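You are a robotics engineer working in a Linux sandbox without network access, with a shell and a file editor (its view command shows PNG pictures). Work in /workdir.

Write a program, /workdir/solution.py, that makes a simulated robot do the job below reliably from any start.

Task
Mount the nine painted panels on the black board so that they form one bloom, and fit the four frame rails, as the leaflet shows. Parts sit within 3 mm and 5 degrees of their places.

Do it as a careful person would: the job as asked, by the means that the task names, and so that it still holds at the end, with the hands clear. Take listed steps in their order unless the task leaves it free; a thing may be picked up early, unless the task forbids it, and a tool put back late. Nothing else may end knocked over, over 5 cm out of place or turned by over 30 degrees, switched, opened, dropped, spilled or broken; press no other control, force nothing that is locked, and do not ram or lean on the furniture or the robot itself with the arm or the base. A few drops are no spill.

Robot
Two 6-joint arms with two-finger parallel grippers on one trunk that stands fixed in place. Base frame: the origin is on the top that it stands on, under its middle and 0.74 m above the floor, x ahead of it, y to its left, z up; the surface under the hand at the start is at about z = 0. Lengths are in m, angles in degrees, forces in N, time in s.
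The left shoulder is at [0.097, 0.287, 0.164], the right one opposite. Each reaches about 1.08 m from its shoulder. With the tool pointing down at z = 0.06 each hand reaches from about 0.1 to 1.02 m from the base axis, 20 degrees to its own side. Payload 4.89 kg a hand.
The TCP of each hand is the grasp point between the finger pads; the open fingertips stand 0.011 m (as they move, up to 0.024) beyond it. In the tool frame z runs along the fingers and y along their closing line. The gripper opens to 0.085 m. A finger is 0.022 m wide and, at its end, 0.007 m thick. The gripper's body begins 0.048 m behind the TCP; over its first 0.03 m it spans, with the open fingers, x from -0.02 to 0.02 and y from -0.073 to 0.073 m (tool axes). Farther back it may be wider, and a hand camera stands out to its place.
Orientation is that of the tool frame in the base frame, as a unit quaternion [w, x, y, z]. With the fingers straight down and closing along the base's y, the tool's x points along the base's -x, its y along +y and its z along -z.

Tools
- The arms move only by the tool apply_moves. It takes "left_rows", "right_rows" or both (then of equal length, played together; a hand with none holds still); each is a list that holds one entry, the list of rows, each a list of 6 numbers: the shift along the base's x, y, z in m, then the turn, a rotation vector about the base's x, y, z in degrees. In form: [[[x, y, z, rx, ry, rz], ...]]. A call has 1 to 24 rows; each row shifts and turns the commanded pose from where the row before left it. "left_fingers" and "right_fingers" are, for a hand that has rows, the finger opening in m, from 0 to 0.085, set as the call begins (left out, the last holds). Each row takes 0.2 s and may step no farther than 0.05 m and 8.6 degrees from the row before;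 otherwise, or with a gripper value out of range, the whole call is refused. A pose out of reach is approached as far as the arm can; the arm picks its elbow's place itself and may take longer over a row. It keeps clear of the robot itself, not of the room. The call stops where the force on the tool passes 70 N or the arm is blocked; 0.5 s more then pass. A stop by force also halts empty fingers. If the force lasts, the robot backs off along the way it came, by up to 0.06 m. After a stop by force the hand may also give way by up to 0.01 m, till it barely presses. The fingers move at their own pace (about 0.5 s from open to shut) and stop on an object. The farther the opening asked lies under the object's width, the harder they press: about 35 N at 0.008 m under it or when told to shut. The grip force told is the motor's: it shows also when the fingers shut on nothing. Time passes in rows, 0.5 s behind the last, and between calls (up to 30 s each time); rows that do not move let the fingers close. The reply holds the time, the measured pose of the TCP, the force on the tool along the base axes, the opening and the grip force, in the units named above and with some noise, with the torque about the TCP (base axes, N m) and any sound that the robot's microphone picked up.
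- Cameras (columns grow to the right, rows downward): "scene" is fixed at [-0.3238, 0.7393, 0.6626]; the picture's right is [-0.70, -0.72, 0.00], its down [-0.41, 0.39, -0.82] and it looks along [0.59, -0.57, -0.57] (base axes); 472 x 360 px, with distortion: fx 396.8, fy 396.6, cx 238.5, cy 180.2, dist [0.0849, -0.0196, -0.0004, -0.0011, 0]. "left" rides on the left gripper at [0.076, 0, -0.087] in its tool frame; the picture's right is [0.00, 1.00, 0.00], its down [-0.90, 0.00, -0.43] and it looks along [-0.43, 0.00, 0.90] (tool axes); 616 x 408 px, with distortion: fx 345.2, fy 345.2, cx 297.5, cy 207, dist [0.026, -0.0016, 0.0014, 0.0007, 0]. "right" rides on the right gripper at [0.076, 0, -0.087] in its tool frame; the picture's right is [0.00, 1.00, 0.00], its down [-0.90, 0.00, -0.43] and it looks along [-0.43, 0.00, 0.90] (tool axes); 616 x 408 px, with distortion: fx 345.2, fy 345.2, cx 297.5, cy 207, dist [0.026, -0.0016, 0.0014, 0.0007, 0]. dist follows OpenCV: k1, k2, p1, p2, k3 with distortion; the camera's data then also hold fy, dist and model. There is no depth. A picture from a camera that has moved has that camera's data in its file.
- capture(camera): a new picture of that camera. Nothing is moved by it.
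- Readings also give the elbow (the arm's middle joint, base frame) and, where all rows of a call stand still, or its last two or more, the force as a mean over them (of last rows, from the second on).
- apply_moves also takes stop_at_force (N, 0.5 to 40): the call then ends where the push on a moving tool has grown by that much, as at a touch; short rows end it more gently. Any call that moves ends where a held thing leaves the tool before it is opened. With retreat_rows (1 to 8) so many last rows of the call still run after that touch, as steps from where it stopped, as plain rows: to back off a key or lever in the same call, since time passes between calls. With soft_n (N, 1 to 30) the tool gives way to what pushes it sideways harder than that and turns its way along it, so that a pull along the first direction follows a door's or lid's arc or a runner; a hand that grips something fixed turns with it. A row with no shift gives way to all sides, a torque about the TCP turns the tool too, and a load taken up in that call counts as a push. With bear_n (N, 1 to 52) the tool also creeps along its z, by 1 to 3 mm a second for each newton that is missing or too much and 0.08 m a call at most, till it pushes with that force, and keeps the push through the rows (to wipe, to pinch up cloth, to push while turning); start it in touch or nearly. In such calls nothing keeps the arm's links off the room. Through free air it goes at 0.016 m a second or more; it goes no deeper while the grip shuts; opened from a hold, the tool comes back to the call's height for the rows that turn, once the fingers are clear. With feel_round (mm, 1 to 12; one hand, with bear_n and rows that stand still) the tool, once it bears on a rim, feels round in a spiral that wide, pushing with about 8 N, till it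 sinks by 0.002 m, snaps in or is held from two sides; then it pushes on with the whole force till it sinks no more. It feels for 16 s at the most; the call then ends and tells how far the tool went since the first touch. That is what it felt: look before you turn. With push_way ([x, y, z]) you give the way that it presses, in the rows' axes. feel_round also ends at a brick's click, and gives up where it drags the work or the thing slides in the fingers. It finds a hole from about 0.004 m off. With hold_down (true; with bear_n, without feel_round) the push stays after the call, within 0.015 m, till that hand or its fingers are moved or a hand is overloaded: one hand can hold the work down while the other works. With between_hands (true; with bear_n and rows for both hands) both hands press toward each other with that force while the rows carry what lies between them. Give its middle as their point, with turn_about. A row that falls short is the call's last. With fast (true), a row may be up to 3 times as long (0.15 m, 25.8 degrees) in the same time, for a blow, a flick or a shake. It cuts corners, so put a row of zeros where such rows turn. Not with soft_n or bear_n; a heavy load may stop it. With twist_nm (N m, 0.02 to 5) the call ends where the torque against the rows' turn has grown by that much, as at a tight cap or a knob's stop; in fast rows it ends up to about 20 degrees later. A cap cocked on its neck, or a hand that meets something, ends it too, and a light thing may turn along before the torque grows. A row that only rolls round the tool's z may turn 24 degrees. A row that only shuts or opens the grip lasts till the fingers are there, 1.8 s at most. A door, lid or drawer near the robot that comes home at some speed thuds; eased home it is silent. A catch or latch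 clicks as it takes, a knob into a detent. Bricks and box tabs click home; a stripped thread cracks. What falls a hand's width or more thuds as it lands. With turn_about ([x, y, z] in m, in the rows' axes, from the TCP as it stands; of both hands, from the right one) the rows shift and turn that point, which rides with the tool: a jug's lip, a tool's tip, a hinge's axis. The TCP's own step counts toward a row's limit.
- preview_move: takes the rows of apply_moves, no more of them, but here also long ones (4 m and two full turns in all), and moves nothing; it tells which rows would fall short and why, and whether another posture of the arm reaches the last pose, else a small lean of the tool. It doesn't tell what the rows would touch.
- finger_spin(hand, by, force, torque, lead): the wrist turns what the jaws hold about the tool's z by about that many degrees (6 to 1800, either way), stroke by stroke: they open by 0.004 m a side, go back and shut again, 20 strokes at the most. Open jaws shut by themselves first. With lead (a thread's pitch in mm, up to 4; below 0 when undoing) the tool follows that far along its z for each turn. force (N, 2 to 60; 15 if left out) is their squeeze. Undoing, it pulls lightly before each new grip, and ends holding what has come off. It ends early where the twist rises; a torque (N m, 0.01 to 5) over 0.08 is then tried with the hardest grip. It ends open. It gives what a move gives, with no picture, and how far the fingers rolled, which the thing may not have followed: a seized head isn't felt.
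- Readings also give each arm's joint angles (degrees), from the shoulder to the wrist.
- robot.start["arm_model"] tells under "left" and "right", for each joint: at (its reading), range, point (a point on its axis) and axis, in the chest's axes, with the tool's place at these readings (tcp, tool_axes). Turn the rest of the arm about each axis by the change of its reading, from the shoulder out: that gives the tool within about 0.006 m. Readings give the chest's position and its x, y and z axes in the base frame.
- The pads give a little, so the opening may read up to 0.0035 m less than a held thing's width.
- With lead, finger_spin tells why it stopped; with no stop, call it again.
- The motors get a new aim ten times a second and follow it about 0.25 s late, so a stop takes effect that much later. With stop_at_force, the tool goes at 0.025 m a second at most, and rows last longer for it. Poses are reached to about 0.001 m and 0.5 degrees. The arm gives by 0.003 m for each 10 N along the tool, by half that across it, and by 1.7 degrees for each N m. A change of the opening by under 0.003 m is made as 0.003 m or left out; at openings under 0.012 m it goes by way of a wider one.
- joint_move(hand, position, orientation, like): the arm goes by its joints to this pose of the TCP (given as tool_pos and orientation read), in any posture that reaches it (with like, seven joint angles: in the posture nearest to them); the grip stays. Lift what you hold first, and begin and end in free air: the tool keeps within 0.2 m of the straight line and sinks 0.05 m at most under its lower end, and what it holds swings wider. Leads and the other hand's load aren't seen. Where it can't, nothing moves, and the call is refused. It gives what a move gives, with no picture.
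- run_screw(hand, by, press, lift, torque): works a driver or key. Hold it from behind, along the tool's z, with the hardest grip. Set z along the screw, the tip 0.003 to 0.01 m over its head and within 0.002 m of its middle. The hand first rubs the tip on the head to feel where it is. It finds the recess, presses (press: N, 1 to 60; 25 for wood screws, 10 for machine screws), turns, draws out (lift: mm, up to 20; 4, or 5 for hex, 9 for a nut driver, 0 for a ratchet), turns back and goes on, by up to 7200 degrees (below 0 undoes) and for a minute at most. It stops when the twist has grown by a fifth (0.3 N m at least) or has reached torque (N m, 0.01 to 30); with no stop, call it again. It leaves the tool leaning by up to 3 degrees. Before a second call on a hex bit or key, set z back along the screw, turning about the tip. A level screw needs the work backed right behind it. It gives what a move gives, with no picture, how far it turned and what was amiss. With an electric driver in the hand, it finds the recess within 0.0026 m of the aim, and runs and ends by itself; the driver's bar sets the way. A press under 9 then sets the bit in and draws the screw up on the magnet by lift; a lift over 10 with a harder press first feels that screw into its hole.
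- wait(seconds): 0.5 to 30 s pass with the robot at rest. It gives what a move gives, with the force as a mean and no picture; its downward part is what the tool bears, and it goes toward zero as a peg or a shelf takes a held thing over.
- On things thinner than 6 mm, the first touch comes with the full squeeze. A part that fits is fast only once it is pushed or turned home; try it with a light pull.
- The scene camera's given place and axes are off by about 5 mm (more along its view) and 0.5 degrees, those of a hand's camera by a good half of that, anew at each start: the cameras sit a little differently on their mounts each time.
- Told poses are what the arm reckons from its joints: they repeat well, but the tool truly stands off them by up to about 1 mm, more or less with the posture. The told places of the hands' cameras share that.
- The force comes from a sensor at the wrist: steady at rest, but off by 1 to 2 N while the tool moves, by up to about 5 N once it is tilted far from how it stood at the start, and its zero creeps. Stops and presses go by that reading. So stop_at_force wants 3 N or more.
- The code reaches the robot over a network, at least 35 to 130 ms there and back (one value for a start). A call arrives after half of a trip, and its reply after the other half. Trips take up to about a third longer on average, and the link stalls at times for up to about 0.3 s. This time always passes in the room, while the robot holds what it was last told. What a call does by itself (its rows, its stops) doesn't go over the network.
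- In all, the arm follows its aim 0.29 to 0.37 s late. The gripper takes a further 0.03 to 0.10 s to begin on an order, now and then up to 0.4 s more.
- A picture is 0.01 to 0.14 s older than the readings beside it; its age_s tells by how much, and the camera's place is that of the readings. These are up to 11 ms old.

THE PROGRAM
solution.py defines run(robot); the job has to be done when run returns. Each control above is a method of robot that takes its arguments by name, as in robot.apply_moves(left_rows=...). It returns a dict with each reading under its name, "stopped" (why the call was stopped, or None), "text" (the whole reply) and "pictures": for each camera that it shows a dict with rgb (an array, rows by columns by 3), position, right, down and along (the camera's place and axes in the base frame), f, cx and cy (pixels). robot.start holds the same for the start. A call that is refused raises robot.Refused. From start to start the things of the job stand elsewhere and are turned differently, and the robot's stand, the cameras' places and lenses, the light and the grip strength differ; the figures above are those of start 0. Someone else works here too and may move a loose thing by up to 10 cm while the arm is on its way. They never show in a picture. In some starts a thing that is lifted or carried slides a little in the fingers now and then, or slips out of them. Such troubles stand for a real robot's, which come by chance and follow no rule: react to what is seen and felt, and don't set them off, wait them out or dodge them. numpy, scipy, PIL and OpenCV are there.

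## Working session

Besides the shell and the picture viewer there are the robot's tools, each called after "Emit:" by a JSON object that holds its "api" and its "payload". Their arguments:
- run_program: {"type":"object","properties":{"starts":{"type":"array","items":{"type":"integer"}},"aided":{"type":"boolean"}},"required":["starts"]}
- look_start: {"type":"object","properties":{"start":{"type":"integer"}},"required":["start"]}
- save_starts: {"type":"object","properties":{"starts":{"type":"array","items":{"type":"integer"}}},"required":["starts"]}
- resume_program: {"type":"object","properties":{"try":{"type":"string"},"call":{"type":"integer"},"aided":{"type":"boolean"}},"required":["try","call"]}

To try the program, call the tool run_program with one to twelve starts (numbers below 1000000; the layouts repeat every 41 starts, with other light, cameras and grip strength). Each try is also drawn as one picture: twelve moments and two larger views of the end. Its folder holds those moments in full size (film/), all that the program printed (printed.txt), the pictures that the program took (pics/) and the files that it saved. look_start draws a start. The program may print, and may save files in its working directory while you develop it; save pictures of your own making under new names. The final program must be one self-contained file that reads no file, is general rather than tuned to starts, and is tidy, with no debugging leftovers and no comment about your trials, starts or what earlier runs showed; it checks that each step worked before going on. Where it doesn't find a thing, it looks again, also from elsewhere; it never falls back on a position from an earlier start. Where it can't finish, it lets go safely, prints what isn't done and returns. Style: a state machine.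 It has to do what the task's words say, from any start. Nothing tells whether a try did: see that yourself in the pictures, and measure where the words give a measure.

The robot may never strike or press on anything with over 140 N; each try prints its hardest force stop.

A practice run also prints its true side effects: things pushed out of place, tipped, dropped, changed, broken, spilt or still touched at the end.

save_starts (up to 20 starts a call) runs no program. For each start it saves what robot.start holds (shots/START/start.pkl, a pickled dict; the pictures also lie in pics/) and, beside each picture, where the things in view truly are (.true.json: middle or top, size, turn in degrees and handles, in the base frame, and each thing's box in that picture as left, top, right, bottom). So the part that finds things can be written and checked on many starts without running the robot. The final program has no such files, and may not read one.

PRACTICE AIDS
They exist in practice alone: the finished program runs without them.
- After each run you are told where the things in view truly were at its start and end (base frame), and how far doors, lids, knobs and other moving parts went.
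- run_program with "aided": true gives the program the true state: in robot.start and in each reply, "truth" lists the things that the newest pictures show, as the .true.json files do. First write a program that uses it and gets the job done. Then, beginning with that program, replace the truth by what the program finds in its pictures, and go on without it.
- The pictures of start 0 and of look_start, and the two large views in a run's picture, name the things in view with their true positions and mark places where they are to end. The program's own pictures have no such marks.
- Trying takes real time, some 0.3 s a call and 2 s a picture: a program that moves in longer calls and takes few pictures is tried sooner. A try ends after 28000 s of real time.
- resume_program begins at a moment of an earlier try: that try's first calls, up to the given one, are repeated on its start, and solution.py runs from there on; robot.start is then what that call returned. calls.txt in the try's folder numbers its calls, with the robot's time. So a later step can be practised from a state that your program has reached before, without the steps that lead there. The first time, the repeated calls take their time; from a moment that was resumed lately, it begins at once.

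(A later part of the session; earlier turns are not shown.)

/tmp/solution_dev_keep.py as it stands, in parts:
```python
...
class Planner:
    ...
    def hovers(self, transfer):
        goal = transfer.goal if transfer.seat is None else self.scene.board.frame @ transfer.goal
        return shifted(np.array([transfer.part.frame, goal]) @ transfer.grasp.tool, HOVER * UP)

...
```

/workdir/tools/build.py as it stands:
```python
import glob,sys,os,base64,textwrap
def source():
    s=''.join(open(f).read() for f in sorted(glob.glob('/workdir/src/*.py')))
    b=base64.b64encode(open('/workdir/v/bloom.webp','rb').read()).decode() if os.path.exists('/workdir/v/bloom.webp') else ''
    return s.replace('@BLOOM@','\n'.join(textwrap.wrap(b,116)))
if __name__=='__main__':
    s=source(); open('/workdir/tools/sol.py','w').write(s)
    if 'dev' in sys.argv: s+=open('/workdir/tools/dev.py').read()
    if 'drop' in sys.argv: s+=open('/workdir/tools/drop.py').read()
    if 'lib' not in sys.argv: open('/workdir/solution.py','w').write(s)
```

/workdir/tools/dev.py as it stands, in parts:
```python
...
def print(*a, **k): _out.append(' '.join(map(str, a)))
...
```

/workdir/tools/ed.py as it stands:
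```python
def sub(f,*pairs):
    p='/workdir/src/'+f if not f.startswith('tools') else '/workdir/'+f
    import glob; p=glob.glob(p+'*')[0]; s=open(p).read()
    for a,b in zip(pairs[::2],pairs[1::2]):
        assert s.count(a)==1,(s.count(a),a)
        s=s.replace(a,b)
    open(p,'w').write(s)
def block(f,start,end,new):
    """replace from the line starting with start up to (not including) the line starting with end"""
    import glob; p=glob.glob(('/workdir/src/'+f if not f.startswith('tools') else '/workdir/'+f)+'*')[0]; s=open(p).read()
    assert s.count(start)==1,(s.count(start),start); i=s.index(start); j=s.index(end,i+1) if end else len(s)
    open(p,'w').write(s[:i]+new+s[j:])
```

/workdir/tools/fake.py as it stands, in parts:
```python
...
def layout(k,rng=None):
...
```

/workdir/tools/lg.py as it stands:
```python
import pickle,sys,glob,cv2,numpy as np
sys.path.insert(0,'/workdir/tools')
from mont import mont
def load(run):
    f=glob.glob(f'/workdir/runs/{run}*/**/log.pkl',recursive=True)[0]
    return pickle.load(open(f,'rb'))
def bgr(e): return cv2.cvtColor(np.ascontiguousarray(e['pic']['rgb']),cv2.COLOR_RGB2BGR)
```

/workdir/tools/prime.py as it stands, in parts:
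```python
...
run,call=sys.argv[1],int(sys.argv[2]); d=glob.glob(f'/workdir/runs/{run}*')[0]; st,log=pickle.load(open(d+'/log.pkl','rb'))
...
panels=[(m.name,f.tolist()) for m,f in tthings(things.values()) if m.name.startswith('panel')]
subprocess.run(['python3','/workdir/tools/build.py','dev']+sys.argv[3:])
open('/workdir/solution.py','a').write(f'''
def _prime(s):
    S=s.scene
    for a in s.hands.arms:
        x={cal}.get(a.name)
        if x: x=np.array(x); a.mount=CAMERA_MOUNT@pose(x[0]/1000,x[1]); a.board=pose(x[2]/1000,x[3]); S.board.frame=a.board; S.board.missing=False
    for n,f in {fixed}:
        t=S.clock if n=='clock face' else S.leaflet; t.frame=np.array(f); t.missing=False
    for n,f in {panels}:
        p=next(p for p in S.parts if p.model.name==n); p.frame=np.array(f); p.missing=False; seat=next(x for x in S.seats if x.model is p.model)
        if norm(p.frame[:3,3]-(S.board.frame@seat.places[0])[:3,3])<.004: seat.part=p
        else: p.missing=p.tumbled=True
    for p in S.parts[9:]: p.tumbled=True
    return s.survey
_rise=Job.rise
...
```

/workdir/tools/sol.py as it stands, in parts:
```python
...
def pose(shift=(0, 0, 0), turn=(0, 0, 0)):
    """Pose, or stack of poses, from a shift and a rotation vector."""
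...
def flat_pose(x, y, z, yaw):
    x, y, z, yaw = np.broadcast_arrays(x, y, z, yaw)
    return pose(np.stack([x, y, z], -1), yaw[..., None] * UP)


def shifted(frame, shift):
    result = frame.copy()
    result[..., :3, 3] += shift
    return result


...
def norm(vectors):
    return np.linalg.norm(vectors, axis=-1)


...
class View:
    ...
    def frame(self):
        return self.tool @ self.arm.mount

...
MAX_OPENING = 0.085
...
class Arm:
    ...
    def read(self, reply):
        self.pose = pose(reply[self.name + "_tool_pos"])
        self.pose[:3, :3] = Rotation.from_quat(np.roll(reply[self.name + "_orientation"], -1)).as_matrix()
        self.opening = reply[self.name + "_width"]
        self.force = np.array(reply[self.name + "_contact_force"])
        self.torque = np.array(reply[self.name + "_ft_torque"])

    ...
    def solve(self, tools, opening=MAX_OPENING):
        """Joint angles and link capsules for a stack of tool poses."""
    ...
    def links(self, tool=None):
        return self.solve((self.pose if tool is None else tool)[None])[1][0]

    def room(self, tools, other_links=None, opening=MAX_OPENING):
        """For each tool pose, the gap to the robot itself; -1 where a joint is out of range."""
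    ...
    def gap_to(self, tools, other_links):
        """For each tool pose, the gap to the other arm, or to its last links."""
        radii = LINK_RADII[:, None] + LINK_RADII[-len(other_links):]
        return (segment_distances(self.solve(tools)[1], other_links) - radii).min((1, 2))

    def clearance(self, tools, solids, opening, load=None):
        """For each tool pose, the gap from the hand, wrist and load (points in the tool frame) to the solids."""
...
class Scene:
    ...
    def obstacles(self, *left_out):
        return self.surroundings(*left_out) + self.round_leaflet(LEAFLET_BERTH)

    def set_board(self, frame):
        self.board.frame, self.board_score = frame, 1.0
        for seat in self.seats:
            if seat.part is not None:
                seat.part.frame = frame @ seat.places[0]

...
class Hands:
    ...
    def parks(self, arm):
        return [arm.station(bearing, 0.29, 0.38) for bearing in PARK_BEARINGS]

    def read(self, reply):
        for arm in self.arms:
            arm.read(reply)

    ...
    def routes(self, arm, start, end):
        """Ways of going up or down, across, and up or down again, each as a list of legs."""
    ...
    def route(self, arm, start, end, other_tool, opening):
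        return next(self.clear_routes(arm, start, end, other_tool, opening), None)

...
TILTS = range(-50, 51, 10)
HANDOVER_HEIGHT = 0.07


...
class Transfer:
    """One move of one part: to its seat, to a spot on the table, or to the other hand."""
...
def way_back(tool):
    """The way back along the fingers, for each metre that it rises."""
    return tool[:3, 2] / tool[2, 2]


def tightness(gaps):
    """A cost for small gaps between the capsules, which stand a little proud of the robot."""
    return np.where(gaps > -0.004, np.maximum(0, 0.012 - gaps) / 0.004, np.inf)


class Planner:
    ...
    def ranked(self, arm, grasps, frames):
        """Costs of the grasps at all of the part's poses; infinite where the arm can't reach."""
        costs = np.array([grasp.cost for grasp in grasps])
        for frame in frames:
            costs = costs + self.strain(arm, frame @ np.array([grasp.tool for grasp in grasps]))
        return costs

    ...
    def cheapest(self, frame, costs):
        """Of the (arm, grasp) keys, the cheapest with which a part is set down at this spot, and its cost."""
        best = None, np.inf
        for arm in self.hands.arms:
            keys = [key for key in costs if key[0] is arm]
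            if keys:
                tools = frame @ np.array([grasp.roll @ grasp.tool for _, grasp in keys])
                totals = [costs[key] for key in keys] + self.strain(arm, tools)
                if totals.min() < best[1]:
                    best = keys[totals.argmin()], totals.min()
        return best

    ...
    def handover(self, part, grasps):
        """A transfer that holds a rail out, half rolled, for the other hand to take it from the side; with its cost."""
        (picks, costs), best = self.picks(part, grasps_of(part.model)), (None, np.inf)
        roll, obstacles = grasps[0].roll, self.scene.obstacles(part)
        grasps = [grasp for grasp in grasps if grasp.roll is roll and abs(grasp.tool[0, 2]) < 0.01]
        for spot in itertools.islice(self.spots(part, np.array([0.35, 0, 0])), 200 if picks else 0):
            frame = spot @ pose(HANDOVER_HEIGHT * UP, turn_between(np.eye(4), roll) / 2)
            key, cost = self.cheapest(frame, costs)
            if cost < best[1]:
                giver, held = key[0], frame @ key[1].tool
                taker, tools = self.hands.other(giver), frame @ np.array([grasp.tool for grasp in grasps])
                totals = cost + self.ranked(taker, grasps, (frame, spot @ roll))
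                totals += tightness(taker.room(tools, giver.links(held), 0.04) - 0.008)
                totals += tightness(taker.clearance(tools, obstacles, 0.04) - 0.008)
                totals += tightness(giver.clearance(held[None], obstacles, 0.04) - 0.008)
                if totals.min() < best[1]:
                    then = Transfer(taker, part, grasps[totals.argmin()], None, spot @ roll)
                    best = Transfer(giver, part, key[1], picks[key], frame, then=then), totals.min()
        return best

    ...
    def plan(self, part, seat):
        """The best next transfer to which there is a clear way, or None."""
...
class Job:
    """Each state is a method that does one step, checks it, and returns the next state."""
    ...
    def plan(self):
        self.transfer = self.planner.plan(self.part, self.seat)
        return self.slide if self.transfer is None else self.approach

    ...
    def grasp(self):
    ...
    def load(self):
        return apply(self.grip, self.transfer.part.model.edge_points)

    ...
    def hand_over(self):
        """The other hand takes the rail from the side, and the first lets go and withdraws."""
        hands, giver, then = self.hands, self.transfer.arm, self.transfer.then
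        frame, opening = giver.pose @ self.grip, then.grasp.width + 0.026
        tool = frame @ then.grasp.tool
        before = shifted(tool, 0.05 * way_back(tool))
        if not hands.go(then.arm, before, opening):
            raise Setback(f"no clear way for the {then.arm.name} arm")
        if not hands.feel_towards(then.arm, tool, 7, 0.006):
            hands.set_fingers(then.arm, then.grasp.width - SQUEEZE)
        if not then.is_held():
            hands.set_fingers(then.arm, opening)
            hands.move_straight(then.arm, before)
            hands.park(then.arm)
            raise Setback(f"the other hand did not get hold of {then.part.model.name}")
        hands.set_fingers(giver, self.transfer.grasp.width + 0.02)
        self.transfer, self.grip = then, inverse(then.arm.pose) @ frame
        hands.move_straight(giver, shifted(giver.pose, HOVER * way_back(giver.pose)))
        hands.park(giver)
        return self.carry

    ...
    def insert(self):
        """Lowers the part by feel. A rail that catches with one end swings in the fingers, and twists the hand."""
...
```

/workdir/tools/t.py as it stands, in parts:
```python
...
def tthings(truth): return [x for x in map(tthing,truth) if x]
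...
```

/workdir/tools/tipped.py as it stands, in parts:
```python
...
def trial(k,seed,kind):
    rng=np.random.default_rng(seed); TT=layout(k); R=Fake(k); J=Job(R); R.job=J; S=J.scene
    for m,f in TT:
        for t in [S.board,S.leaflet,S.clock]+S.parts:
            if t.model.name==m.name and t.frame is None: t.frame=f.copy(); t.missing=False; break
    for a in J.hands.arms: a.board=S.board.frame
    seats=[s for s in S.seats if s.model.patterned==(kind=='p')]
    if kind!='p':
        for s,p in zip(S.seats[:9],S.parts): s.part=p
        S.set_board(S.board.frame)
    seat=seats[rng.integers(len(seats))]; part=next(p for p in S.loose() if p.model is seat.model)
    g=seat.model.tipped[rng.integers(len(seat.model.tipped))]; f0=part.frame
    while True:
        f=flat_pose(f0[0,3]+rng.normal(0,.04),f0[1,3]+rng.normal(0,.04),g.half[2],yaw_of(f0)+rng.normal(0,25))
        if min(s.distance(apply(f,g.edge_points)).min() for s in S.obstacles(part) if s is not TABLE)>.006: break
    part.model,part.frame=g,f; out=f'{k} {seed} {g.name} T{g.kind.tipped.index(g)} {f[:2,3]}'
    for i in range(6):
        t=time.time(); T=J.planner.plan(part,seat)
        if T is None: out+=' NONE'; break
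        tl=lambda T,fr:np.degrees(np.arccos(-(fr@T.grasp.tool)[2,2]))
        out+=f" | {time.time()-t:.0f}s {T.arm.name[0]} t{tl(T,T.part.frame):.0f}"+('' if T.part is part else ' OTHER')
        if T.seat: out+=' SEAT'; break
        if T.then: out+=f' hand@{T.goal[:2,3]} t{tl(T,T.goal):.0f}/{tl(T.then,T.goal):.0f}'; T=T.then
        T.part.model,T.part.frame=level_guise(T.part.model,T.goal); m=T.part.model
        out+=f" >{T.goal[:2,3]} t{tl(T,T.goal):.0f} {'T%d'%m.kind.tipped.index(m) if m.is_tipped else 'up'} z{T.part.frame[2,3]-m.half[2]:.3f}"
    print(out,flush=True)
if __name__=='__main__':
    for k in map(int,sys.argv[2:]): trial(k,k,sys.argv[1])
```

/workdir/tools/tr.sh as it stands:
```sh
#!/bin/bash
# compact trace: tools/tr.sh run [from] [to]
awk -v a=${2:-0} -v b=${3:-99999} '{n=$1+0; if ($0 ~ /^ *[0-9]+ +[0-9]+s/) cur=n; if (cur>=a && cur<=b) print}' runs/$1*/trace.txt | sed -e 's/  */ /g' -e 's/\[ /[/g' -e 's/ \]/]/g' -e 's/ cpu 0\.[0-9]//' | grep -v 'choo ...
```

Emit:
{"api": "resume_program", "payload": {"try": "039_start744", "call": 347, "aided": true}}

```text
start 744: the program ran to its end; ended at 551 s after 8 calls; force stops 0; side effects: none; picture: runs/042_start744/film.png
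truly, at the start (base frame, m): painted panel middle [0.022, 0.268, 0.009], turned -80.0 degrees; painted panel middle [0.161, 0.053, 0.009], turned 164.0 degrees; painted panel middle [0.413, 0.487, 0.009], turned -73.0 degrees; painted panel middle [0.145, 0.27, 0.009], turned -101.0 degrees; painted panel middle [0.415, 0.234, 0.009], turned 88.0 degrees; painted panel middle [0.327, 0.427, 0.009], turned -131.0 degrees; painted panel middle [0.212, 0.278, 0.009], turned 89.0 degrees; painted panel middle [0.294, 0.23, 0.009], turned -32.0 degrees; painted panel middle [0.53, 0.312, 0.009], turned -151.0 degrees; short frame rail middle [0.318, -0.15, 0.011], turned 5.0 degrees; long frame rail middle [0.349, -0.202, 0.011], turned 3.0 degrees; short frame rail middle [0.312, -0.255, 0.011], turned 2.0 degrees; long frame rail middle [0.332, -0.295, 0.011], turned 0.0 degrees; framing leaflet middle [0.628, 0.006, 0.133], turned -88.0 degrees; back board middle [0.332, 0.03, 0.016], turned -90.0 degrees
truly, at the end (base frame, m): painted panel middle [0.386, 0.095, 0.018], turned -90.0 degrees; painted panel middle [0.386, 0.036, 0.018], turned -90.0 degrees; painted panel middle [0.387, -0.03, 0.018], turned -90.0 degrees; painted panel middle [0.326, 0.096, 0.018], turned -90.0 degrees; painted panel middle [0.326, 0.036, 0.018], turned -90.0 degrees; painted panel middle [0.326, -0.029, 0.018], turned -90.0 degrees; painted panel middle [0.271, 0.096, 0.018], turned -90.0 degrees; painted panel middle [0.271, 0.036, 0.018], turned -90.0 degrees; painted panel middle [0.271, -0.03, 0.018], turned -90.0 degrees; short frame rail middle [0.346, -0.176, 0.009], turned 3.0 degrees; long frame rail middle [0.349, -0.204, 0.011], turned 4.0 degrees; short frame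 rail middle [0.312, -0.255, 0.011], turned 2.0 degrees; long frame rail middle [0.332, -0.295, 0.011], turned 0.0 degrees; poured clock face middle [0.337, -0.43, 0.034], turned -70.0 degrees; drying puck middle [0.337, -0.43, 0.015], turned -90.0 degrees; back board middle [0.331, 0.031, 0.016], turned -90.0 degrees
 call last):
  File "solution.py", line 2496, in run
    try: _job.run()
         ~~~~~~~~^^
  File "solution.py", line 1983, in run
    state = state()
  File "solution.py", line 2471, in g
    if name == 'plan': info = f"{T.arm.name} {_nm(T.part.model)} at {T.part.frame[:3,3]} w {T.grasp.width:.3f} tilt {np.degrees(np.arccos(-T.grasp.tool[2,2])):.0f} cost {T.grasp.cost:.1f} open {T.pick.opening:.3f} out {norm(T.pick.way_out):.3f} rel {T.release} {'SEAT' if T.seat else 'RELAY '+str(T.goal[:3,3])}"
                                 ^^^^^
AttributeError: 'NoneType' object has no attribute 'arm'

6 calls 550.8 s; misses 0 presses 0 | Traceback (most recent call last):
  File "solution.py", line 2496, in run
    try: _job.r
```

```bash
cd /workdir; sed -i "s/if name == 'plan': info/if name == 'plan' and T: info/" tools/dev.py; python3 tools/prime.py 039_start744 347
```

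```text
(no output)
```

Emit:
{"api": "resume_program", "payload": {"try": "039_start744", "call": 347, "aided": true}}

```text
start 744: the program ran to its end; ended at 990 s after 189 calls; force stops 0; side effects: none; picture: runs/043_start744/film.png
truly, at the start (base frame, m): painted panel middle [0.022, 0.268, 0.009], turned -80.0 degrees; painted panel middle [0.161, 0.053, 0.009], turned 164.0 degrees; painted panel middle [0.413, 0.487, 0.009], turned -73.0 degrees; painted panel middle [0.145, 0.27, 0.009], turned -101.0 degrees; painted panel middle [0.415, 0.234, 0.009], turned 88.0 degrees; painted panel middle [0.327, 0.427, 0.009], turned -131.0 degrees; painted panel middle [0.212, 0.278, 0.009], turned 89.0 degrees; painted panel middle [0.294, 0.23, 0.009], turned -32.0 degrees; painted panel middle [0.53, 0.312, 0.009], turned -151.0 degrees; short frame rail middle [0.318, -0.15, 0.011], turned 5.0 degrees; long frame rail middle [0.349, -0.202, 0.011], turned 3.0 degrees; short frame rail middle [0.312, -0.255, 0.011], turned 2.0 degrees; long frame rail middle [0.332, -0.295, 0.011], turned 0.0 degrees; framing leaflet middle [0.628, 0.006, 0.133], turned -88.0 degrees; back board middle [0.332, 0.03, 0.016], turned -90.0 degrees
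truly, at the end (base frame, m): painted panel middle [0.388, 0.095, 0.018], turned -90.0 degrees; painted panel middle [0.387, 0.035, 0.018], turned -90.0 degrees; painted panel middle [0.386, -0.03, 0.018], turned -90.0 degrees; painted panel middle [0.328, 0.095, 0.018], turned -90.0 degrees; painted panel middle [0.327, 0.036, 0.018], turned -90.0 degrees; painted panel middle [0.327, -0.029, 0.018], turned -91.0 degrees; painted panel middle [0.272, 0.096, 0.018], turned -92.0 degrees; painted panel middle [0.272, 0.036, 0.018], turned -91.0 degrees; painted panel middle [0.271, -0.029, 0.018], turned -89.0 degrees; short frame rail middle [0.333, 0.136, 0.02], turned 180.0 degrees; long frame rail middle [0.43, 0.029, 0.02], turned 90.0 degrees; short frame rail middle [0.332, -0.075, 0.02], turned 0.0 degrees; long frame rail middle [0.234, 0.031, 0.02], turned 89.0 degrees; back board middle [0.332, 0.031, 0.016], turned -91.0 degrees; framing leaflet middle [0.628, 0.006, 0.133], turned -88.0 degrees
187 calls 989.8 s; misses 0 presses 0 | slide: no way to take short rail to its seat / slide: no way to take short rail to its seat / All panels and rails are seated.
```

```bash
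cd /workdir; W=200 bash tools/tr.sh 043_start744 0 90 | grep -v 'recover>\|let_go>'; python3 tools/prime.py 039_start700 587
```

```text
 2 551s cpu22.2 survey>choose missing | l[609, 312, 390, 635, 781, 408, 231, 597] s[796, 407, 254, 632, 585, 211, 370, 601] l[267, 186, 306, 479, 611, 326, 244, 240] s[257, 526, 173, 174, 148, 351, 40
 6 551s cpu22.2 plan>slide 
slide: no way to take short rail to its seat
 6 551s choose>seek left short rail try 0
 6 585s cpu12.2 seek>choose missing | short rail TIPPED0 [0.344 -0.177 0.009] yaw 3 err [-1.6 -1.3 0.] 0.4 tilt 0.0/90 | l[938, 613, 758, 1265, 1578, 675, 554, 925] s[796, 407, 254, 632, 585, 211, 370
 10 585s cpu22.3 plan>slide 
slide: no way to take short rail to its seat
 10 585s choose>seek right short rail try 3
 10 621s cpu 9.2 seek>choose missing | short rail TIPPED0 [0.346 -0.177 0.009] yaw 3 err [-0.4 -0.5 0.] 0.4 tilt 0.0/90 | l[938, 613, 758, 1265, 1578, 675, 554, 925] s[796, 407, 254, 632, 585, 211, 37
 14 621s cpu22.3 plan>slide 
 14 684s cpu10.3 slide>choose 
 30 684s cpu 7.1 plan>approach left short rail TIPPED0 at [0.346 -0.163 0.009] w 0.022 tilt 0 cost 1.4 open 0.030 out 0.000 rel 0.0 RELAY [0.35 0.239 0.079]
 30 707s cpu 1.6 approach>grasp err [-0.9 0.3 -0.3] 0.4 tilt 0.0/90
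 36 714s grasp>lift w 0.0220 F [0.5 -0.3 1.5]
 43 750s hand_over>carry 
 55 759s insert>release dz 1.2 calls 1 F [1.5 0.7 4.9]
 60 765s plan>approach left short rail at [0.35 0.239 0.011] w 0.018 tilt 0 cost 1.4 open 0.040 out 0.000 rel 0.0055 SEAT
 60 782s cpu 1.6 approach>grasp err [-0.6 0.2 -0.4] 0.3 tilt 0.0/0
 69 788s grasp>lift w 0.0180 F [0.2 -0.1 1.3]
 75 797s align>insert B [-0. 1.3] -0.03 slid [-0.1 0.7 0.2] [0. -0.3 0.] rel 0.0055 err [-0.4 1.4 -1.3] 0.3 tilt 0.4/0
 79 799s insert>work_in dz 19.6 calls 1 F [0.6 -0.4 -0.2]
 80 815s work_in>check_entry dz -1.9 calls 3 F [0.4 -0.4 2.1]
 83 816s check_entry>release slid [0.4 0.6 -1.] [0.3 -0.6 -0.8] rel 0.0055 | off [1.6 -1.4 -1.3] [-0.1 -0. -0.4] max 2.7 -1.3 err [-0.2 0.2 -1.3] -0.3 tilt 0.1/0
 89 828s verify>choose left short rail err [-0.9 -0.2 -0.6] 0.2 tilt 0.7/0 | off [0.1 0.5 -0.6] [0. -1.2 -179.9] max 0.9 -0.4
```

Emit:
{"api": "resume_program", "payload": {"try": "039_start700", "call": 587, "aided": true}}

```text
start 700: the program ran to its end; ended at 1546 s after 139 calls; force stops 0; side effects: none; picture: runs/044_start700/film.png
truly, at the start (base frame, m): painted panel middle [0.377, 0.553, 0.009], turned 112.0 degrees; painted panel middle [0.489, 0.351, 0.009], turned 130.0 degrees; painted panel middle [0.16, 0.228, 0.009], turned -41.0 degrees; painted panel middle [0.342, 0.376, 0.009], turned -85.0 degrees; painted panel middle [0.473, 0.493, 0.009], turned -16.0 degrees; painted panel middle [0.413, 0.255, 0.009], turned 133.0 degrees; painted panel middle [0.166, 0.032, 0.009], turned 135.0 degrees; painted panel middle [0.305, 0.482, 0.009], turned -7.0 degrees; short frame rail middle [0.252, -0.074, 0.011], turned 8.0 degrees; long frame rail middle [0.364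, -0.134, 0.011], turned 4.0 degrees; short frame rail middle [0.282, -0.192, 0.011], turned -1.0 degrees; long frame rail middle [0.419, -0.291, 0.011], turned -175.0 degrees; framing leaflet middle [0.653, 0.041, 0.133], turned -91.0 degrees; back board middle [0.332, 0.08, 0.016], turned -90.0 degrees
truly, at the end (base frame, m): painted panel middle [0.387, 0.145, 0.018], turned -90.0 degrees; painted panel middle [0.387, 0.086, 0.018], turned -90.0 degrees; painted panel middle [0.387, 0.02, 0.018], turned -90.0 degrees; painted panel middle [0.326, 0.145, 0.018], turned -90.0 degrees; painted panel middle [0.327, 0.085, 0.018], turned -90.0 degrees; painted panel middle [0.326, 0.02, 0.018], turned -90.0 degrees; painted panel middle [0.271, 0.146, 0.018], turned -90.0 degrees; painted panel middle [0.271, 0.086, 0.018], turned -90.0 degrees; painted panel middle [0.271, 0.021, 0.018], turned -90.0 degrees; short frame rail middle [0.331, 0.186, 0.02], turned 0.0 degrees; long frame rail middle [0.43, 0.08, 0.02], turned 90.0 degrees; short frame rail middle [0.331, -0.025, 0.02], turned 0.0 degrees; long frame rail middle [0.433, -0.264, 0.011], turned 162.0 degrees; poured clock face middle [0.337, -0.38, 0.034], turned -70.0 degrees; drying puck middle [0.337, -0.38, 0.015], turned -90.0 degrees; clock case middle [0.357, -0.6, 0.021], turned -90.0 degrees
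137 calls 1545.5 s; misses 0 presses 0 | slide: no way to take short rail to its seat / slide: no way to take short rail to its seat / Not done: left short rail, far long rail, near long rail
```

```bash
cd /workdir; python3 - <<'E'
s=open('tools/prime.py').read()
s=s.replace("subprocess.run(","last=[e['truth'] for _,_,e in log[:call] if e.get('truth')]\nrails=[t['centre'] for T in last[-12:] for t in T if 'rail' in t['name'] and abs(t['centre'][2]-.02)<.0011]\nsubprocess.run(",1)
s=s.replace("    for p in S.parts[9:]: p.tumbled=True\n","""    for p,seat in zip(S.parts[9:],S.seats[9:]):
        if any(norm(np.array(c)-(S.board.frame@seat.places[0])[:3,3])<.003 for c in {rails}): seat.part=p; p.missing=False
        else: p.tumbled=True
    S.set_board(S.board.frame)
""")
open('tools/prime.py','w').write(s)
E
python3 tools/prime.py 039_start700 587
```

```text
(no output)
```

Emit:
{"api": "resume_program", "payload": {"try": "039_start700", "call": 587, "aided": true}}

```text
start 700: the program ran to its end; ended at 1397 s after 158 calls; force stops 0; side effects: none; picture: runs/045_start700/film.png
truly, at the start (base frame, m): painted panel middle [0.377, 0.553, 0.009], turned 112.0 degrees; painted panel middle [0.489, 0.351, 0.009], turned 130.0 degrees; painted panel middle [0.16, 0.228, 0.009], turned -41.0 degrees; painted panel middle [0.342, 0.376, 0.009], turned -85.0 degrees; painted panel middle [0.473, 0.493, 0.009], turned -16.0 degrees; painted panel middle [0.413, 0.255, 0.009], turned 133.0 degrees; painted panel middle [0.166, 0.032, 0.009], turned 135.0 degrees; painted panel middle [0.305, 0.482, 0.009], turned -7.0 degrees; short frame rail middle [0.252, -0.074, 0.011], turned 8.0 degrees; long frame rail middle [0.364,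 -0.134, 0.011], turned 4.0 degrees; short frame rail middle [0.282, -0.192, 0.011], turned -1.0 degrees; long frame rail middle [0.419, -0.291, 0.011], turned -175.0 degrees; framing leaflet middle [0.653, 0.041, 0.133], turned -91.0 degrees; back board middle [0.332, 0.08, 0.016], turned -90.0 degrees
truly, at the end (base frame, m): painted panel middle [0.387, 0.145, 0.018], turned -90.0 degrees; painted panel middle [0.387, 0.086, 0.018], turned -90.0 degrees; painted panel middle [0.387, 0.02, 0.018], turned -90.0 degrees; painted panel middle [0.326, 0.145, 0.018], turned -90.0 degrees; painted panel middle [0.327, 0.085, 0.018], turned -90.0 degrees; painted panel middle [0.326, 0.02, 0.018], turned -90.0 degrees; painted panel middle [0.271, 0.146, 0.018], turned -90.0 degrees; painted panel middle [0.271, 0.086, 0.018], turned -90.0 degrees; painted panel middle [0.271, 0.021, 0.018], turned -90.0 degrees; short frame rail middle [0.331, 0.186, 0.02], turned 0.0 degrees; long frame rail middle [0.43, 0.08, 0.02], turned 90.0 degrees; short frame rail middle [0.331, -0.025, 0.02], turned 0.0 degrees; long frame rail middle [0.233, 0.081, 0.02], turned 90.0 degrees; back board middle [0.331, 0.081, 0.016], turned -90.0 degrees; framing leaflet middle [0.653, 0.041, 0.133], turned -91.0 degrees
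156 calls 1396.4 s; misses 0 presses 0 | hand_over: no clear way for the right arm / hand_over: no clear way for the right arm / All panels and rails are seated.
```

```bash
cd /workdir; W=200 bash tools/tr.sh 045_start700 0 160 | grep -v 'let_go>'
```

```text
 PREVIEW 3 left hand would fall short: row 4, 7, 9, 11 (row 4: joint 3 at its end (1 is at the shoulder); short by 0.003 m and 3.0 degrees; another posture of the arm reaches the last pose)
 PREVIEW 4 left hand would fall short: row 7, 9, 11 (row 7: joint 3 at its end (1 is at the shoulder); short by 0.007 m and 5.0 degrees; another posture of the arm reaches the last pose)
 2 1082s cpu22.8 survey>choose missing long rail | l[]
 16 1082s choose>seek near long rail try 0
 16 1094s cpu 8.4 seek>choose missing | long rail TIPPED2 [0.434 -0.265 0.011] yaw 162 err [0.7 -0.6 0.] 0.2 tilt 0.0/180 | l[459, 270, 272, 562]
 20 1094s cpu 7.4 plan>approach left long rail TIPPED2 at [0.434 -0.265 0.011] w 0.018 tilt 0 cost 1.4 open 0.040 out 0.000 rel 0.0 RELAY [0.32 -0.13 0.081]
 20 1115s cpu 1.0 approach>grasp err [0.8 -0.2 -0.4] 0.1 tilt 0.0/180
 26 1122s grasp>lift w 0.0179 F [-0.1 -0.5 -0.6]
hand_over: no clear way for the right arm
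 33 1132s recover>let_go 
 36 1140s choose>seek near long rail try 1
 36 1148s cpu 9.7 seek>choose missing | long rail TIPPED2 [0.315 -0.121 0.011] yaw 30 err [0.1 0.7 -0.] -0.1 tilt 0.0/180 | l[691, 420, 451, 798]
 42 1148s cpu 7.4 plan>approach left long rail TIPPED2 at [0.315 -0.121 0.011] w 0.018 tilt 0 cost 1.4 open 0.040 out 0.000 rel 0.0 RELAY [0.32 -0.13 0.081]
 42 1169s cpu 1.0 approach>grasp err [0. 0.3 -0.2] -0.0 tilt 0.0/180
 48 1175s grasp>lift w 0.0179 F [0.6 -0.9 -0.4]
hand_over: no clear way for the right arm
 54 1180s recover>let_go 
 57 1189s choose>seek near long rail try 2
 57 1194s cpu 9.9 seek>choose missing | long rail TIPPED2 [0.314 -0.12 0.011] yaw 30 err [-0.1 0.1 0.] -0.0 tilt 0.0/180 | l[706, 211, 396, 796]
 61 1194s cpu 7.5 plan>approach right long rail TIPPED2 at [0.314 -0.12 0.011] w 0.018 tilt 0 cost 1.4 open 0.040 out 0.000 rel 0.0 RELAY [0.35 -0.13 0.081]
 61 1227s cpu 1.0 approach>grasp err [-0.1 0.1 0.2] -0.1 tilt 0.0/180
 70 1233s grasp>lift w 0.0179 F [-0.8 0. 0.7]
 76 1260s hand_over>carry 
 87 1269s insert>release dz 1.2 calls 1 F [-2.3 1. 6.7]
 92 1275s cpu 7.3 plan>approach right long rail TIPPED0 at [0.35 -0.13 0.009] w 0.022 tilt 0 cost 1.4 open 0.044 out 0.000 rel 0.0 RELAY [0.38 -0.13 0.079]
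 92 1298s cpu 1.0 approach>grasp err [-0.3 0.1 -0.2] 0.2 tilt 0.0/90
 101 1304s grasp>lift w 0.0221 F [-0.1 0.5 0.4]
 107 1332s hand_over>carry 
 118 1340s insert>release dz 0.4 calls 1 F [-0.7 -0.6 1.8]
 122 1345s plan>approach right long rail at [0.38 -0.13 0.011] w 0.018 tilt 0 cost 1.4 open 0.040 out 0.000 rel 0.0055 SEAT
 122 1362s cpu 1.0 approach>grasp err [0.5 0.5 0.2] 0.1 tilt 0.0/0
 132 1368s grasp>lift w 0.0179 F [-0.3 0.7 0.5]
 138 1378s align>insert B [-0.3 0.7] 0.01 slid [0. -0. 1.2] [0. -0.9 -0.2] rel 0.0055 err [-0. -0.1 -0.9] 0.2 tilt 1.2/1
 142 1380s insert>check_entry dz 5.3 calls 1 F [-0.5 0.6 0.5]
 143 1382s check_entry>release slid [-0. -0.1 -0.] [0. 0.6 0.1] rel 0.0055 | off [-0.3 -0.2 5.4] [-0.6 -0.1 0.] max 0.4 6.6 err [0.3 -0.4 -0.6] -0.0 tilt 0.6/1
 148 1392s verify>choose near long rail err [0.3 -0.4 -0.1] -0.0 tilt 1.8/0 | off [0.2 -0.2 -0.1] [0.3 -1.8 0.1] max 0.8 0.7
 152 1392s choose>inspect near long rail try 5
 152 1396s cpu 3.8 inspect>finish 
 156 1396s finish>None 
All panels and rails are seated.
```

```bash
cd /workdir/tools; cat > x.py <<'E'
from t import *
st,log=pickle.load(open(glob.glob('/workdir/runs/045_start700*')[0]+'/log.pkl','rb'))
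st=dict(st)
class R: start=st; Refused=Exception
J=Job(R); S=J.scene; H=J.hands; L,Rr=H.arms
def at(n):
    e=[e for _,_,e in log[:n] if 'left_tool_pos' in e][-1]; H.read(e)
TT=tthings([t for _,_,e in log[:30] for t in (e.get('truth') or [])])
for m,f in TT:
    if m is BOARD: S.board.frame=f; S.board.missing=False
    if m is CLOCK: S.clock.frame=f; S.clock.missing=False
S.leaflet.frame=flat_pose(.653,.041,0,-1); S.leaflet.missing=False
for a in H.arms: a.board=S.board.frame
for seat,p in zip(S.seats[:12],S.parts): seat.part=p; p.missing=False
S.set_board(S.board.frame)
p=S.parts[12]; p.model=p.model.tipped[2]; p.frame=flat_pose(.434,-.265,.011,162); p.missing=False; p.tumbled=True
at(20); T=J.planner.plan(p,S.seats[12]); print(T.arm.name,T.goal[:3,3])
at(33); print(L.pose[:3,3],(T.goal@T.grasp.tool)[:3,3],Rr.pose[:3,3])
S.held=p
tool=T.goal@T.then.grasp.tool; before=shifted(tool,.05*way_back(tool)); links=L.links()
for t in (tool,before): print('room',Rr.room(t[None],links,.048),'self',Rr.room(t[None]),'gap',Rr.gap_to(t[None],links[2:]),'joints',Rr.solve(t[None])[0])
for start in [Rr.pose]+H.parks(Rr):
    print(start[:3,3],Rr.room(start[None],links),H.route(Rr,start,before,L.pose,.085) is not None,H.route(Rr,start,before,L.pose,.048) is not None)
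for legs in itertools.islice(H.routes(Rr,Rr.pose,before),12):
    tools=np.concatenate([Rr.pose[None],*legs]); print(Rr.room(tools,links,.085).min(),Rr.clearance(tools,S.obstacles(),.085).min())
print([l[0] for l in log[28:36]])
E
python3 x.py
```

```text
left [ 0.32  -0.129  0.081]
[ 0.366 -0.122  0.096] [ 0.366 -0.12   0.096] [ 0.282 -0.606  0.381]
room [0.026] self [0.106] gap [0.046] joints [[ 55.784   8.226 127.231 111.949 129.547  34.34 ]]
room [-0.04] self [0.099] gap [-0.02] joints [[ 61.425   7.332 117.507  97.303 127.113  40.83 ]]
[ 0.282 -0.606  0.381] [0.115] False False
[ 0.349 -0.445  0.38 ] [0.09] False False
[ 0.282 -0.607  0.38 ] [0.116] False False
[ 0.135 -0.7    0.38 ] [0.079] False False
[-0.039 -0.693  0.38 ] [0.106] False False
-0.1287013027721079 0.07191483409022062
-0.1287013027721079 0.07191483409022062
-0.12874437556061527 0.07191483409022062
-0.12874437556061527 0.07191483409022062
-0.12137169441712295 0.0550857287650267
-0.12137169441712291 0.07191483409022062
-0.04018083577757141 0.027489424879615677
-0.0737369614019623 0.07191483409022062
-0.12869714909084728 0.07191483409022062
-0.12869714909084728 0.07191483409022062
-0.1287013027721079 0.07191483409022062
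-0.1287013027721079 0.07191483409022062
['apply_moves', 'apply_moves', 'preview_move', 'apply_moves', 'apply_moves', 'apply_moves', 'apply_moves', 'apply_moves']
```

```bash
cd /workdir; cat > /tmp/e.py <<'E'
import sys; sys.path.insert(0,'/workdir/tools')
from ed import *
sub('g','''    return tool[:3, 2] / tool[2, 2]
''','''    return tool[..., :3, 2] / tool[..., 2:3, 2]
''','''HANDOVER_HEIGHT = 0.07
''','''HANDOVER_HEIGHT, HANDOVER_HOVER = 0.07, 0.05
''','''                totals = cost + self.ranked(taker, grasps, (frame, spot @ roll))
                totals += tightness(taker.room(tools, giver.links(held), 0.04) - 0.008)
''','''                hovers = shifted(tools, HANDOVER_HOVER * way_back(tools))
                totals = cost + self.ranked(taker, grasps, (frame, spot @ roll))
                totals += sum(tightness(taker.room(each, giver.links(held), 0.04) - 0.008) for each in (tools, hovers))
''','''                if totals.min() < best[1]:
                    then = Transfer(''','''                park, hover = self.hands.parks(taker)[0], hovers[totals.argmin()]
                if totals.min() < best[1] and self.hands.route(taker, park, hover, held, MAX_OPENING):
                    then = Transfer(''')
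sub('h','''        before = shifted(tool, 0.05 * way_back(tool))''','''        before = shifted(tool, HANDOVER_HOVER * way_back(tool))''')
E
python3 /tmp/e.py; cd tools; python3 x.py 2>&1 | head -4; timeout 500 python3 tipped.py r 1 2 3 4 5 6 7 8 > /tmp/t1.txt 2>&1 & cd /workdir/tools; timeout 500 python3 tipped.py r 9 10 11 12 13 14 15 16 > /tmp/t2.txt 2>&1; wait; cat /tmp/t1.txt /tmp/t2.txt | cut -c1-250
```

```text
right [ 0.2   -0.159  0.081]
[ 0.366 -0.122  0.096] [ 0.154 -0.168  0.096] [ 0.282 -0.606  0.381]
room [-0.051] self [0.083] gap [-0.031] joints [[ -1.057 -13.537 146.268 105.442  52.718 139.58 ]]
room [-0.046] self [0.098] gap [-0.026] joints [[ -9.363 -18.688 138.972  87.9    56.86  130.761]]
1 1 short rail T1 [0.362 0.284] | 10s l t0 >[0.35 0.61] t0 T1 z0.000 | 7s l t0 >[0.35 0.61] t0 T1 z0.000 | 7s l t0 >[0.35 0.61] t0 T1 z0.000 | 7s l t10 >[0.35 0.61] t10 T1 z0.000 | 7s l t10 >[0.35 0.61] t10 T1 z0.000 | 7s l t0 >[0.35 0.61] t0 T1 z0.0
2 2 long rail T0 [ 0.401 -0.314] | 7s r t0 hand@[0.41 0.2 ] t45/45 >[0.41 0.2 ] t0 up z0.000 | 1s l t0 SEAT
3 3 long rail T0 [ 0.373 -0.148] | 8s l t0 hand@[0.38 0.26] t45/45 >[0.38 0.26] t0 up z0.000 | 1s l t0 SEAT
4 4 long rail T2 [ 0.316 -0.2  ] | 8s r t0 hand@[ 0.38 -0.21] t45/45 >[ 0.38 -0.21] t0 T0 z0.000 | 8s l t0 hand@[0.35 0.27] t45/45 >[0.35 0.27] t0 up z0.000 | 1s l t0 SEAT
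5 5 long rail T2 [ 0.279 -0.207] | 8s l t0 hand@[0.38 0.21] t45/45 >[0.38 0.21] t0 T0 z0.000 | 7s l t0 hand@[0.38 0.21] t45/45 >[0.38 0.21] t0 up z0.000 | 1s r t0 SEAT
6 6 short rail T1 [ 0.378 -0.138] | 8s l t0 hand@[0.38 0.27] t45/45 >[0.38 0.27] t0 up z0.000 | 0s l t0 SEAT
7 7 long rail T1 [ 0.285 -0.196] | 7s l t0 hand@[0.38 0.21] t45/45 >[0.38 0.21] t0 up z0.000 | 1s l t0 SEAT
8 8 long rail T0 [0.356 0.312] | 6s l t0 hand@[0.14 0.17] t45/45 >[0.14 0.17] t0 up z0.000 | 0s l t10 SEAT
9 9 short rail T2 [ 0.408 -0.146] | 8s l t0 hand@[0.38 0.24] t45/45 >[0.38 0.24] t0 T0 z0.000 | 8s l t0 hand@[0.38 0.21] t45/45 >[0.38 0.21] t0 up z0.000 | 1s l t0 SEAT
10 10 long rail T2 [ 0.396 -0.125] | 8s l t0 hand@[0.41 0.31] t45/45 >[0.41 0.31] t0 T0 z0.000 | 7s l t0 hand@[0.17 0.01] t45/45 >[0.17 0.01] t0 up z0.000 | 1s l t0 SEAT
11 11 short rail T0 [ 0.357 -0.238] | 8s r t0 hand@[0.35 0.17] t45/45 >[0.35 0.17] t0 up z0.000 | 1s l t0 SEAT
12 12 long rail T0 [ 0.396 -0.264] | 8s l t0 hand@[0.35 0.14] t45/45 >[0.35 0.14] t0 up z0.000 | 1s l t0 SEAT
13 13 long rail T2 [ 0.348 -0.09 ] | 9s l t0 hand@[0.41 0.31] t45/45 >[0.41 0.31] t0 T0 z0.000 | 8s r t0 hand@[ 0.44 -0.2 ] t45/45 >[ 0.44 -0.2 ] t0 up z0.000 | 1s r t0 SEAT
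14 14 short rail T2 [ 0.361 -0.119] | 8s l t0 hand@[0.38 0.21] t45/45 >[0.38 0.21] t0 T0 z0.000 | 8s l t0 hand@[0.38 0.21] t45/45 >[0.38 0.21] t0 up z0.000 | 1s l t10 SEAT
15 15 long rail T2 [ 0.341 -0.292] | 8s r t0 hand@[ 0.38 -0.22] t45/45 >[ 0.38 -0.22] t0 T0 z0.000 | 8s r t0 hand@[ 0.38 -0.22] t45/45 >[ 0.38 -0.22] t0 up z0.000 | 1s l t0 SEAT
16 16 long rail T1 [ 0.279 -0.185] | 8s r t0 hand@[0.35 0.24] t45/45 >[0.35 0.24] t0 up z0.000 | 0s l t0 SEAT
```

```bash
cd /workdir/tools; cat > x.py <<'E'
from fake import *
for k in range(41):
    TT=layout(k); b=[f for m,f in TT if m.name=='board'][0]; print(f'{k}:{b[1,3]:.2f}',end=' ')
E
python3 x.py; echo; sed -i 's/for k in map(int,sys.argv\[2:\]): trial(k,k,sys.argv\[1\])/for k in map(int,sys.argv[2:]): trial(k%41,k,sys.argv[1])/; s/for i in range(6):/for i in range(4):/' tipped.py
```

```text
0:0.08 1:0.43 2:-0.07 3:0.08 4:0.03 5:0.03 6:0.03 7:0.03 8:0.53 9:0.03 10:0.13 11:-0.07 12:-0.07 13:0.13 14:0.03 15:0.08 16:0.03 17:0.43 18:-0.07 19:-0.07 20:-0.07 21:-0.07 22:0.03 23:-0.07 24:-0.07 25:0.03 26:0.03 27:-0.02 28:-0.07 29:0.13 30:-0.07 31:-0.07 32:-0.02 33:0.53 34:-0.02 35:-0.02 36:0.03 37:-0.07 38:0.03 39:-0.02 40:-0.07 
```

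```bash
cd /workdir/tools; timeout 560 python3 tipped.py r 42 83 124 17 58 99 > /tmp/t1.txt 2>&1 & cd /workdir/tools; timeout 560 python3 tipped.py r 49 90 131 33 74 115 > /tmp/t2.txt 2>&1; wait; cat /tmp/t1.txt /tmp/t2.txt | cut -c1-220
```

```text
1 42 short rail T2 [0.348 0.274] | 7s l t0 hand@[0.17 0.19] t45/45 >[0.17 0.19] t0 T0 z0.000 | 6s r t0 hand@[0.5 0.1] t45/45 >[0.5 0.1] t0 up z0.000 | 0s l t0 SEAT
1 83 long rail T0 [0.365 0.213] | 7s l t30 hand@[0.14 0.19] t52/45 >[0.14 0.19] t0 up z0.000 | 0s l t0 SEAT
1 124 long rail T2 [0.378 0.235] | 8s l t20 hand@[0.2  0.19] t48/45 >[0.2  0.19] t0 T0 z0.000 | 7s r t0 hand@[0.5 0.1] t45/45 >[0.5 0.1] t0 up z0.000 | 0s l t30 SEAT
17 17 long rail T2 [0.297 0.194] | 6s l t0 hand@[0.17 0.07] t45/45 >[0.17 0.07] t0 T0 z0.000 | 6s l t0 hand@[0.17 0.07] t45/45 >[0.17 0.07] t0 up z0.000 | 1s l t0 SEAT
17 58 long rail T0 [0.302 0.194] | 6s l t0 hand@[0.2  0.16] t45/45 >[0.2  0.16] t0 up z0.000 | 0s l t10 SEAT
17 99 long rail T1 [0.313 0.205] | 7s l t0 hand@[0.2  0.16] t45/45 >[0.2  0.16] t0 up z0.000 | 4s l t30 SEAT
8 49 short rail T1 [0.295 0.362] | 7s l t30 hand@[0.14 0.2 ] t52/45 >[0.14 0.2 ] t0 up z0.000 | 0s l t0 SEAT
8 90 long rail T1 [0.306 0.31 ] | 7s l t30 hand@[0.29 0.29] t52/45 >[0.29 0.29] t0 up z0.000 | 0s l t10 SEAT
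8 131 short rail T1 [0.322 0.355] | 6s l t0 hand@[0.14 0.17] t45/45 >[0.14 0.17] t0 up z0.000 | 0s l t10 SEAT
33 33 long rail T1 [0.209 0.305] | 63s r t30 >[0.47 0.2 ] t30 T1 z0.000 | 11s l t0 >[0.47 0.23] t0 T1 z0.000 | 11s l t0 >[0.47 0.23] t0 T1 z0.000 | 7s l t0 hand@[0.47 0.17] t45/45 >[0.47 0.17] t0 up z0.000
33 74 short rail T2 [0.311 0.353] | 6s l t10 hand@[0.35 0.35] t46/45 >[0.35 0.35] t0 T0 z0.000 | 6s l t10 hand@[0.35 0.35] t46/45 >[0.35 0.35] t0 up z0.000 | 0s l t0 SEAT
33 115 long rail T2 [0.277 0.311] | 4s r t0 hand@[0.47 0.17] t45/45 >[0.47 0.17] t0 T0 z0.000 | 7s l t0 hand@[0.47 0.17] t45/45 >[0.47 0.17] t0 up z0.000 | 0s l t0 SEAT
```

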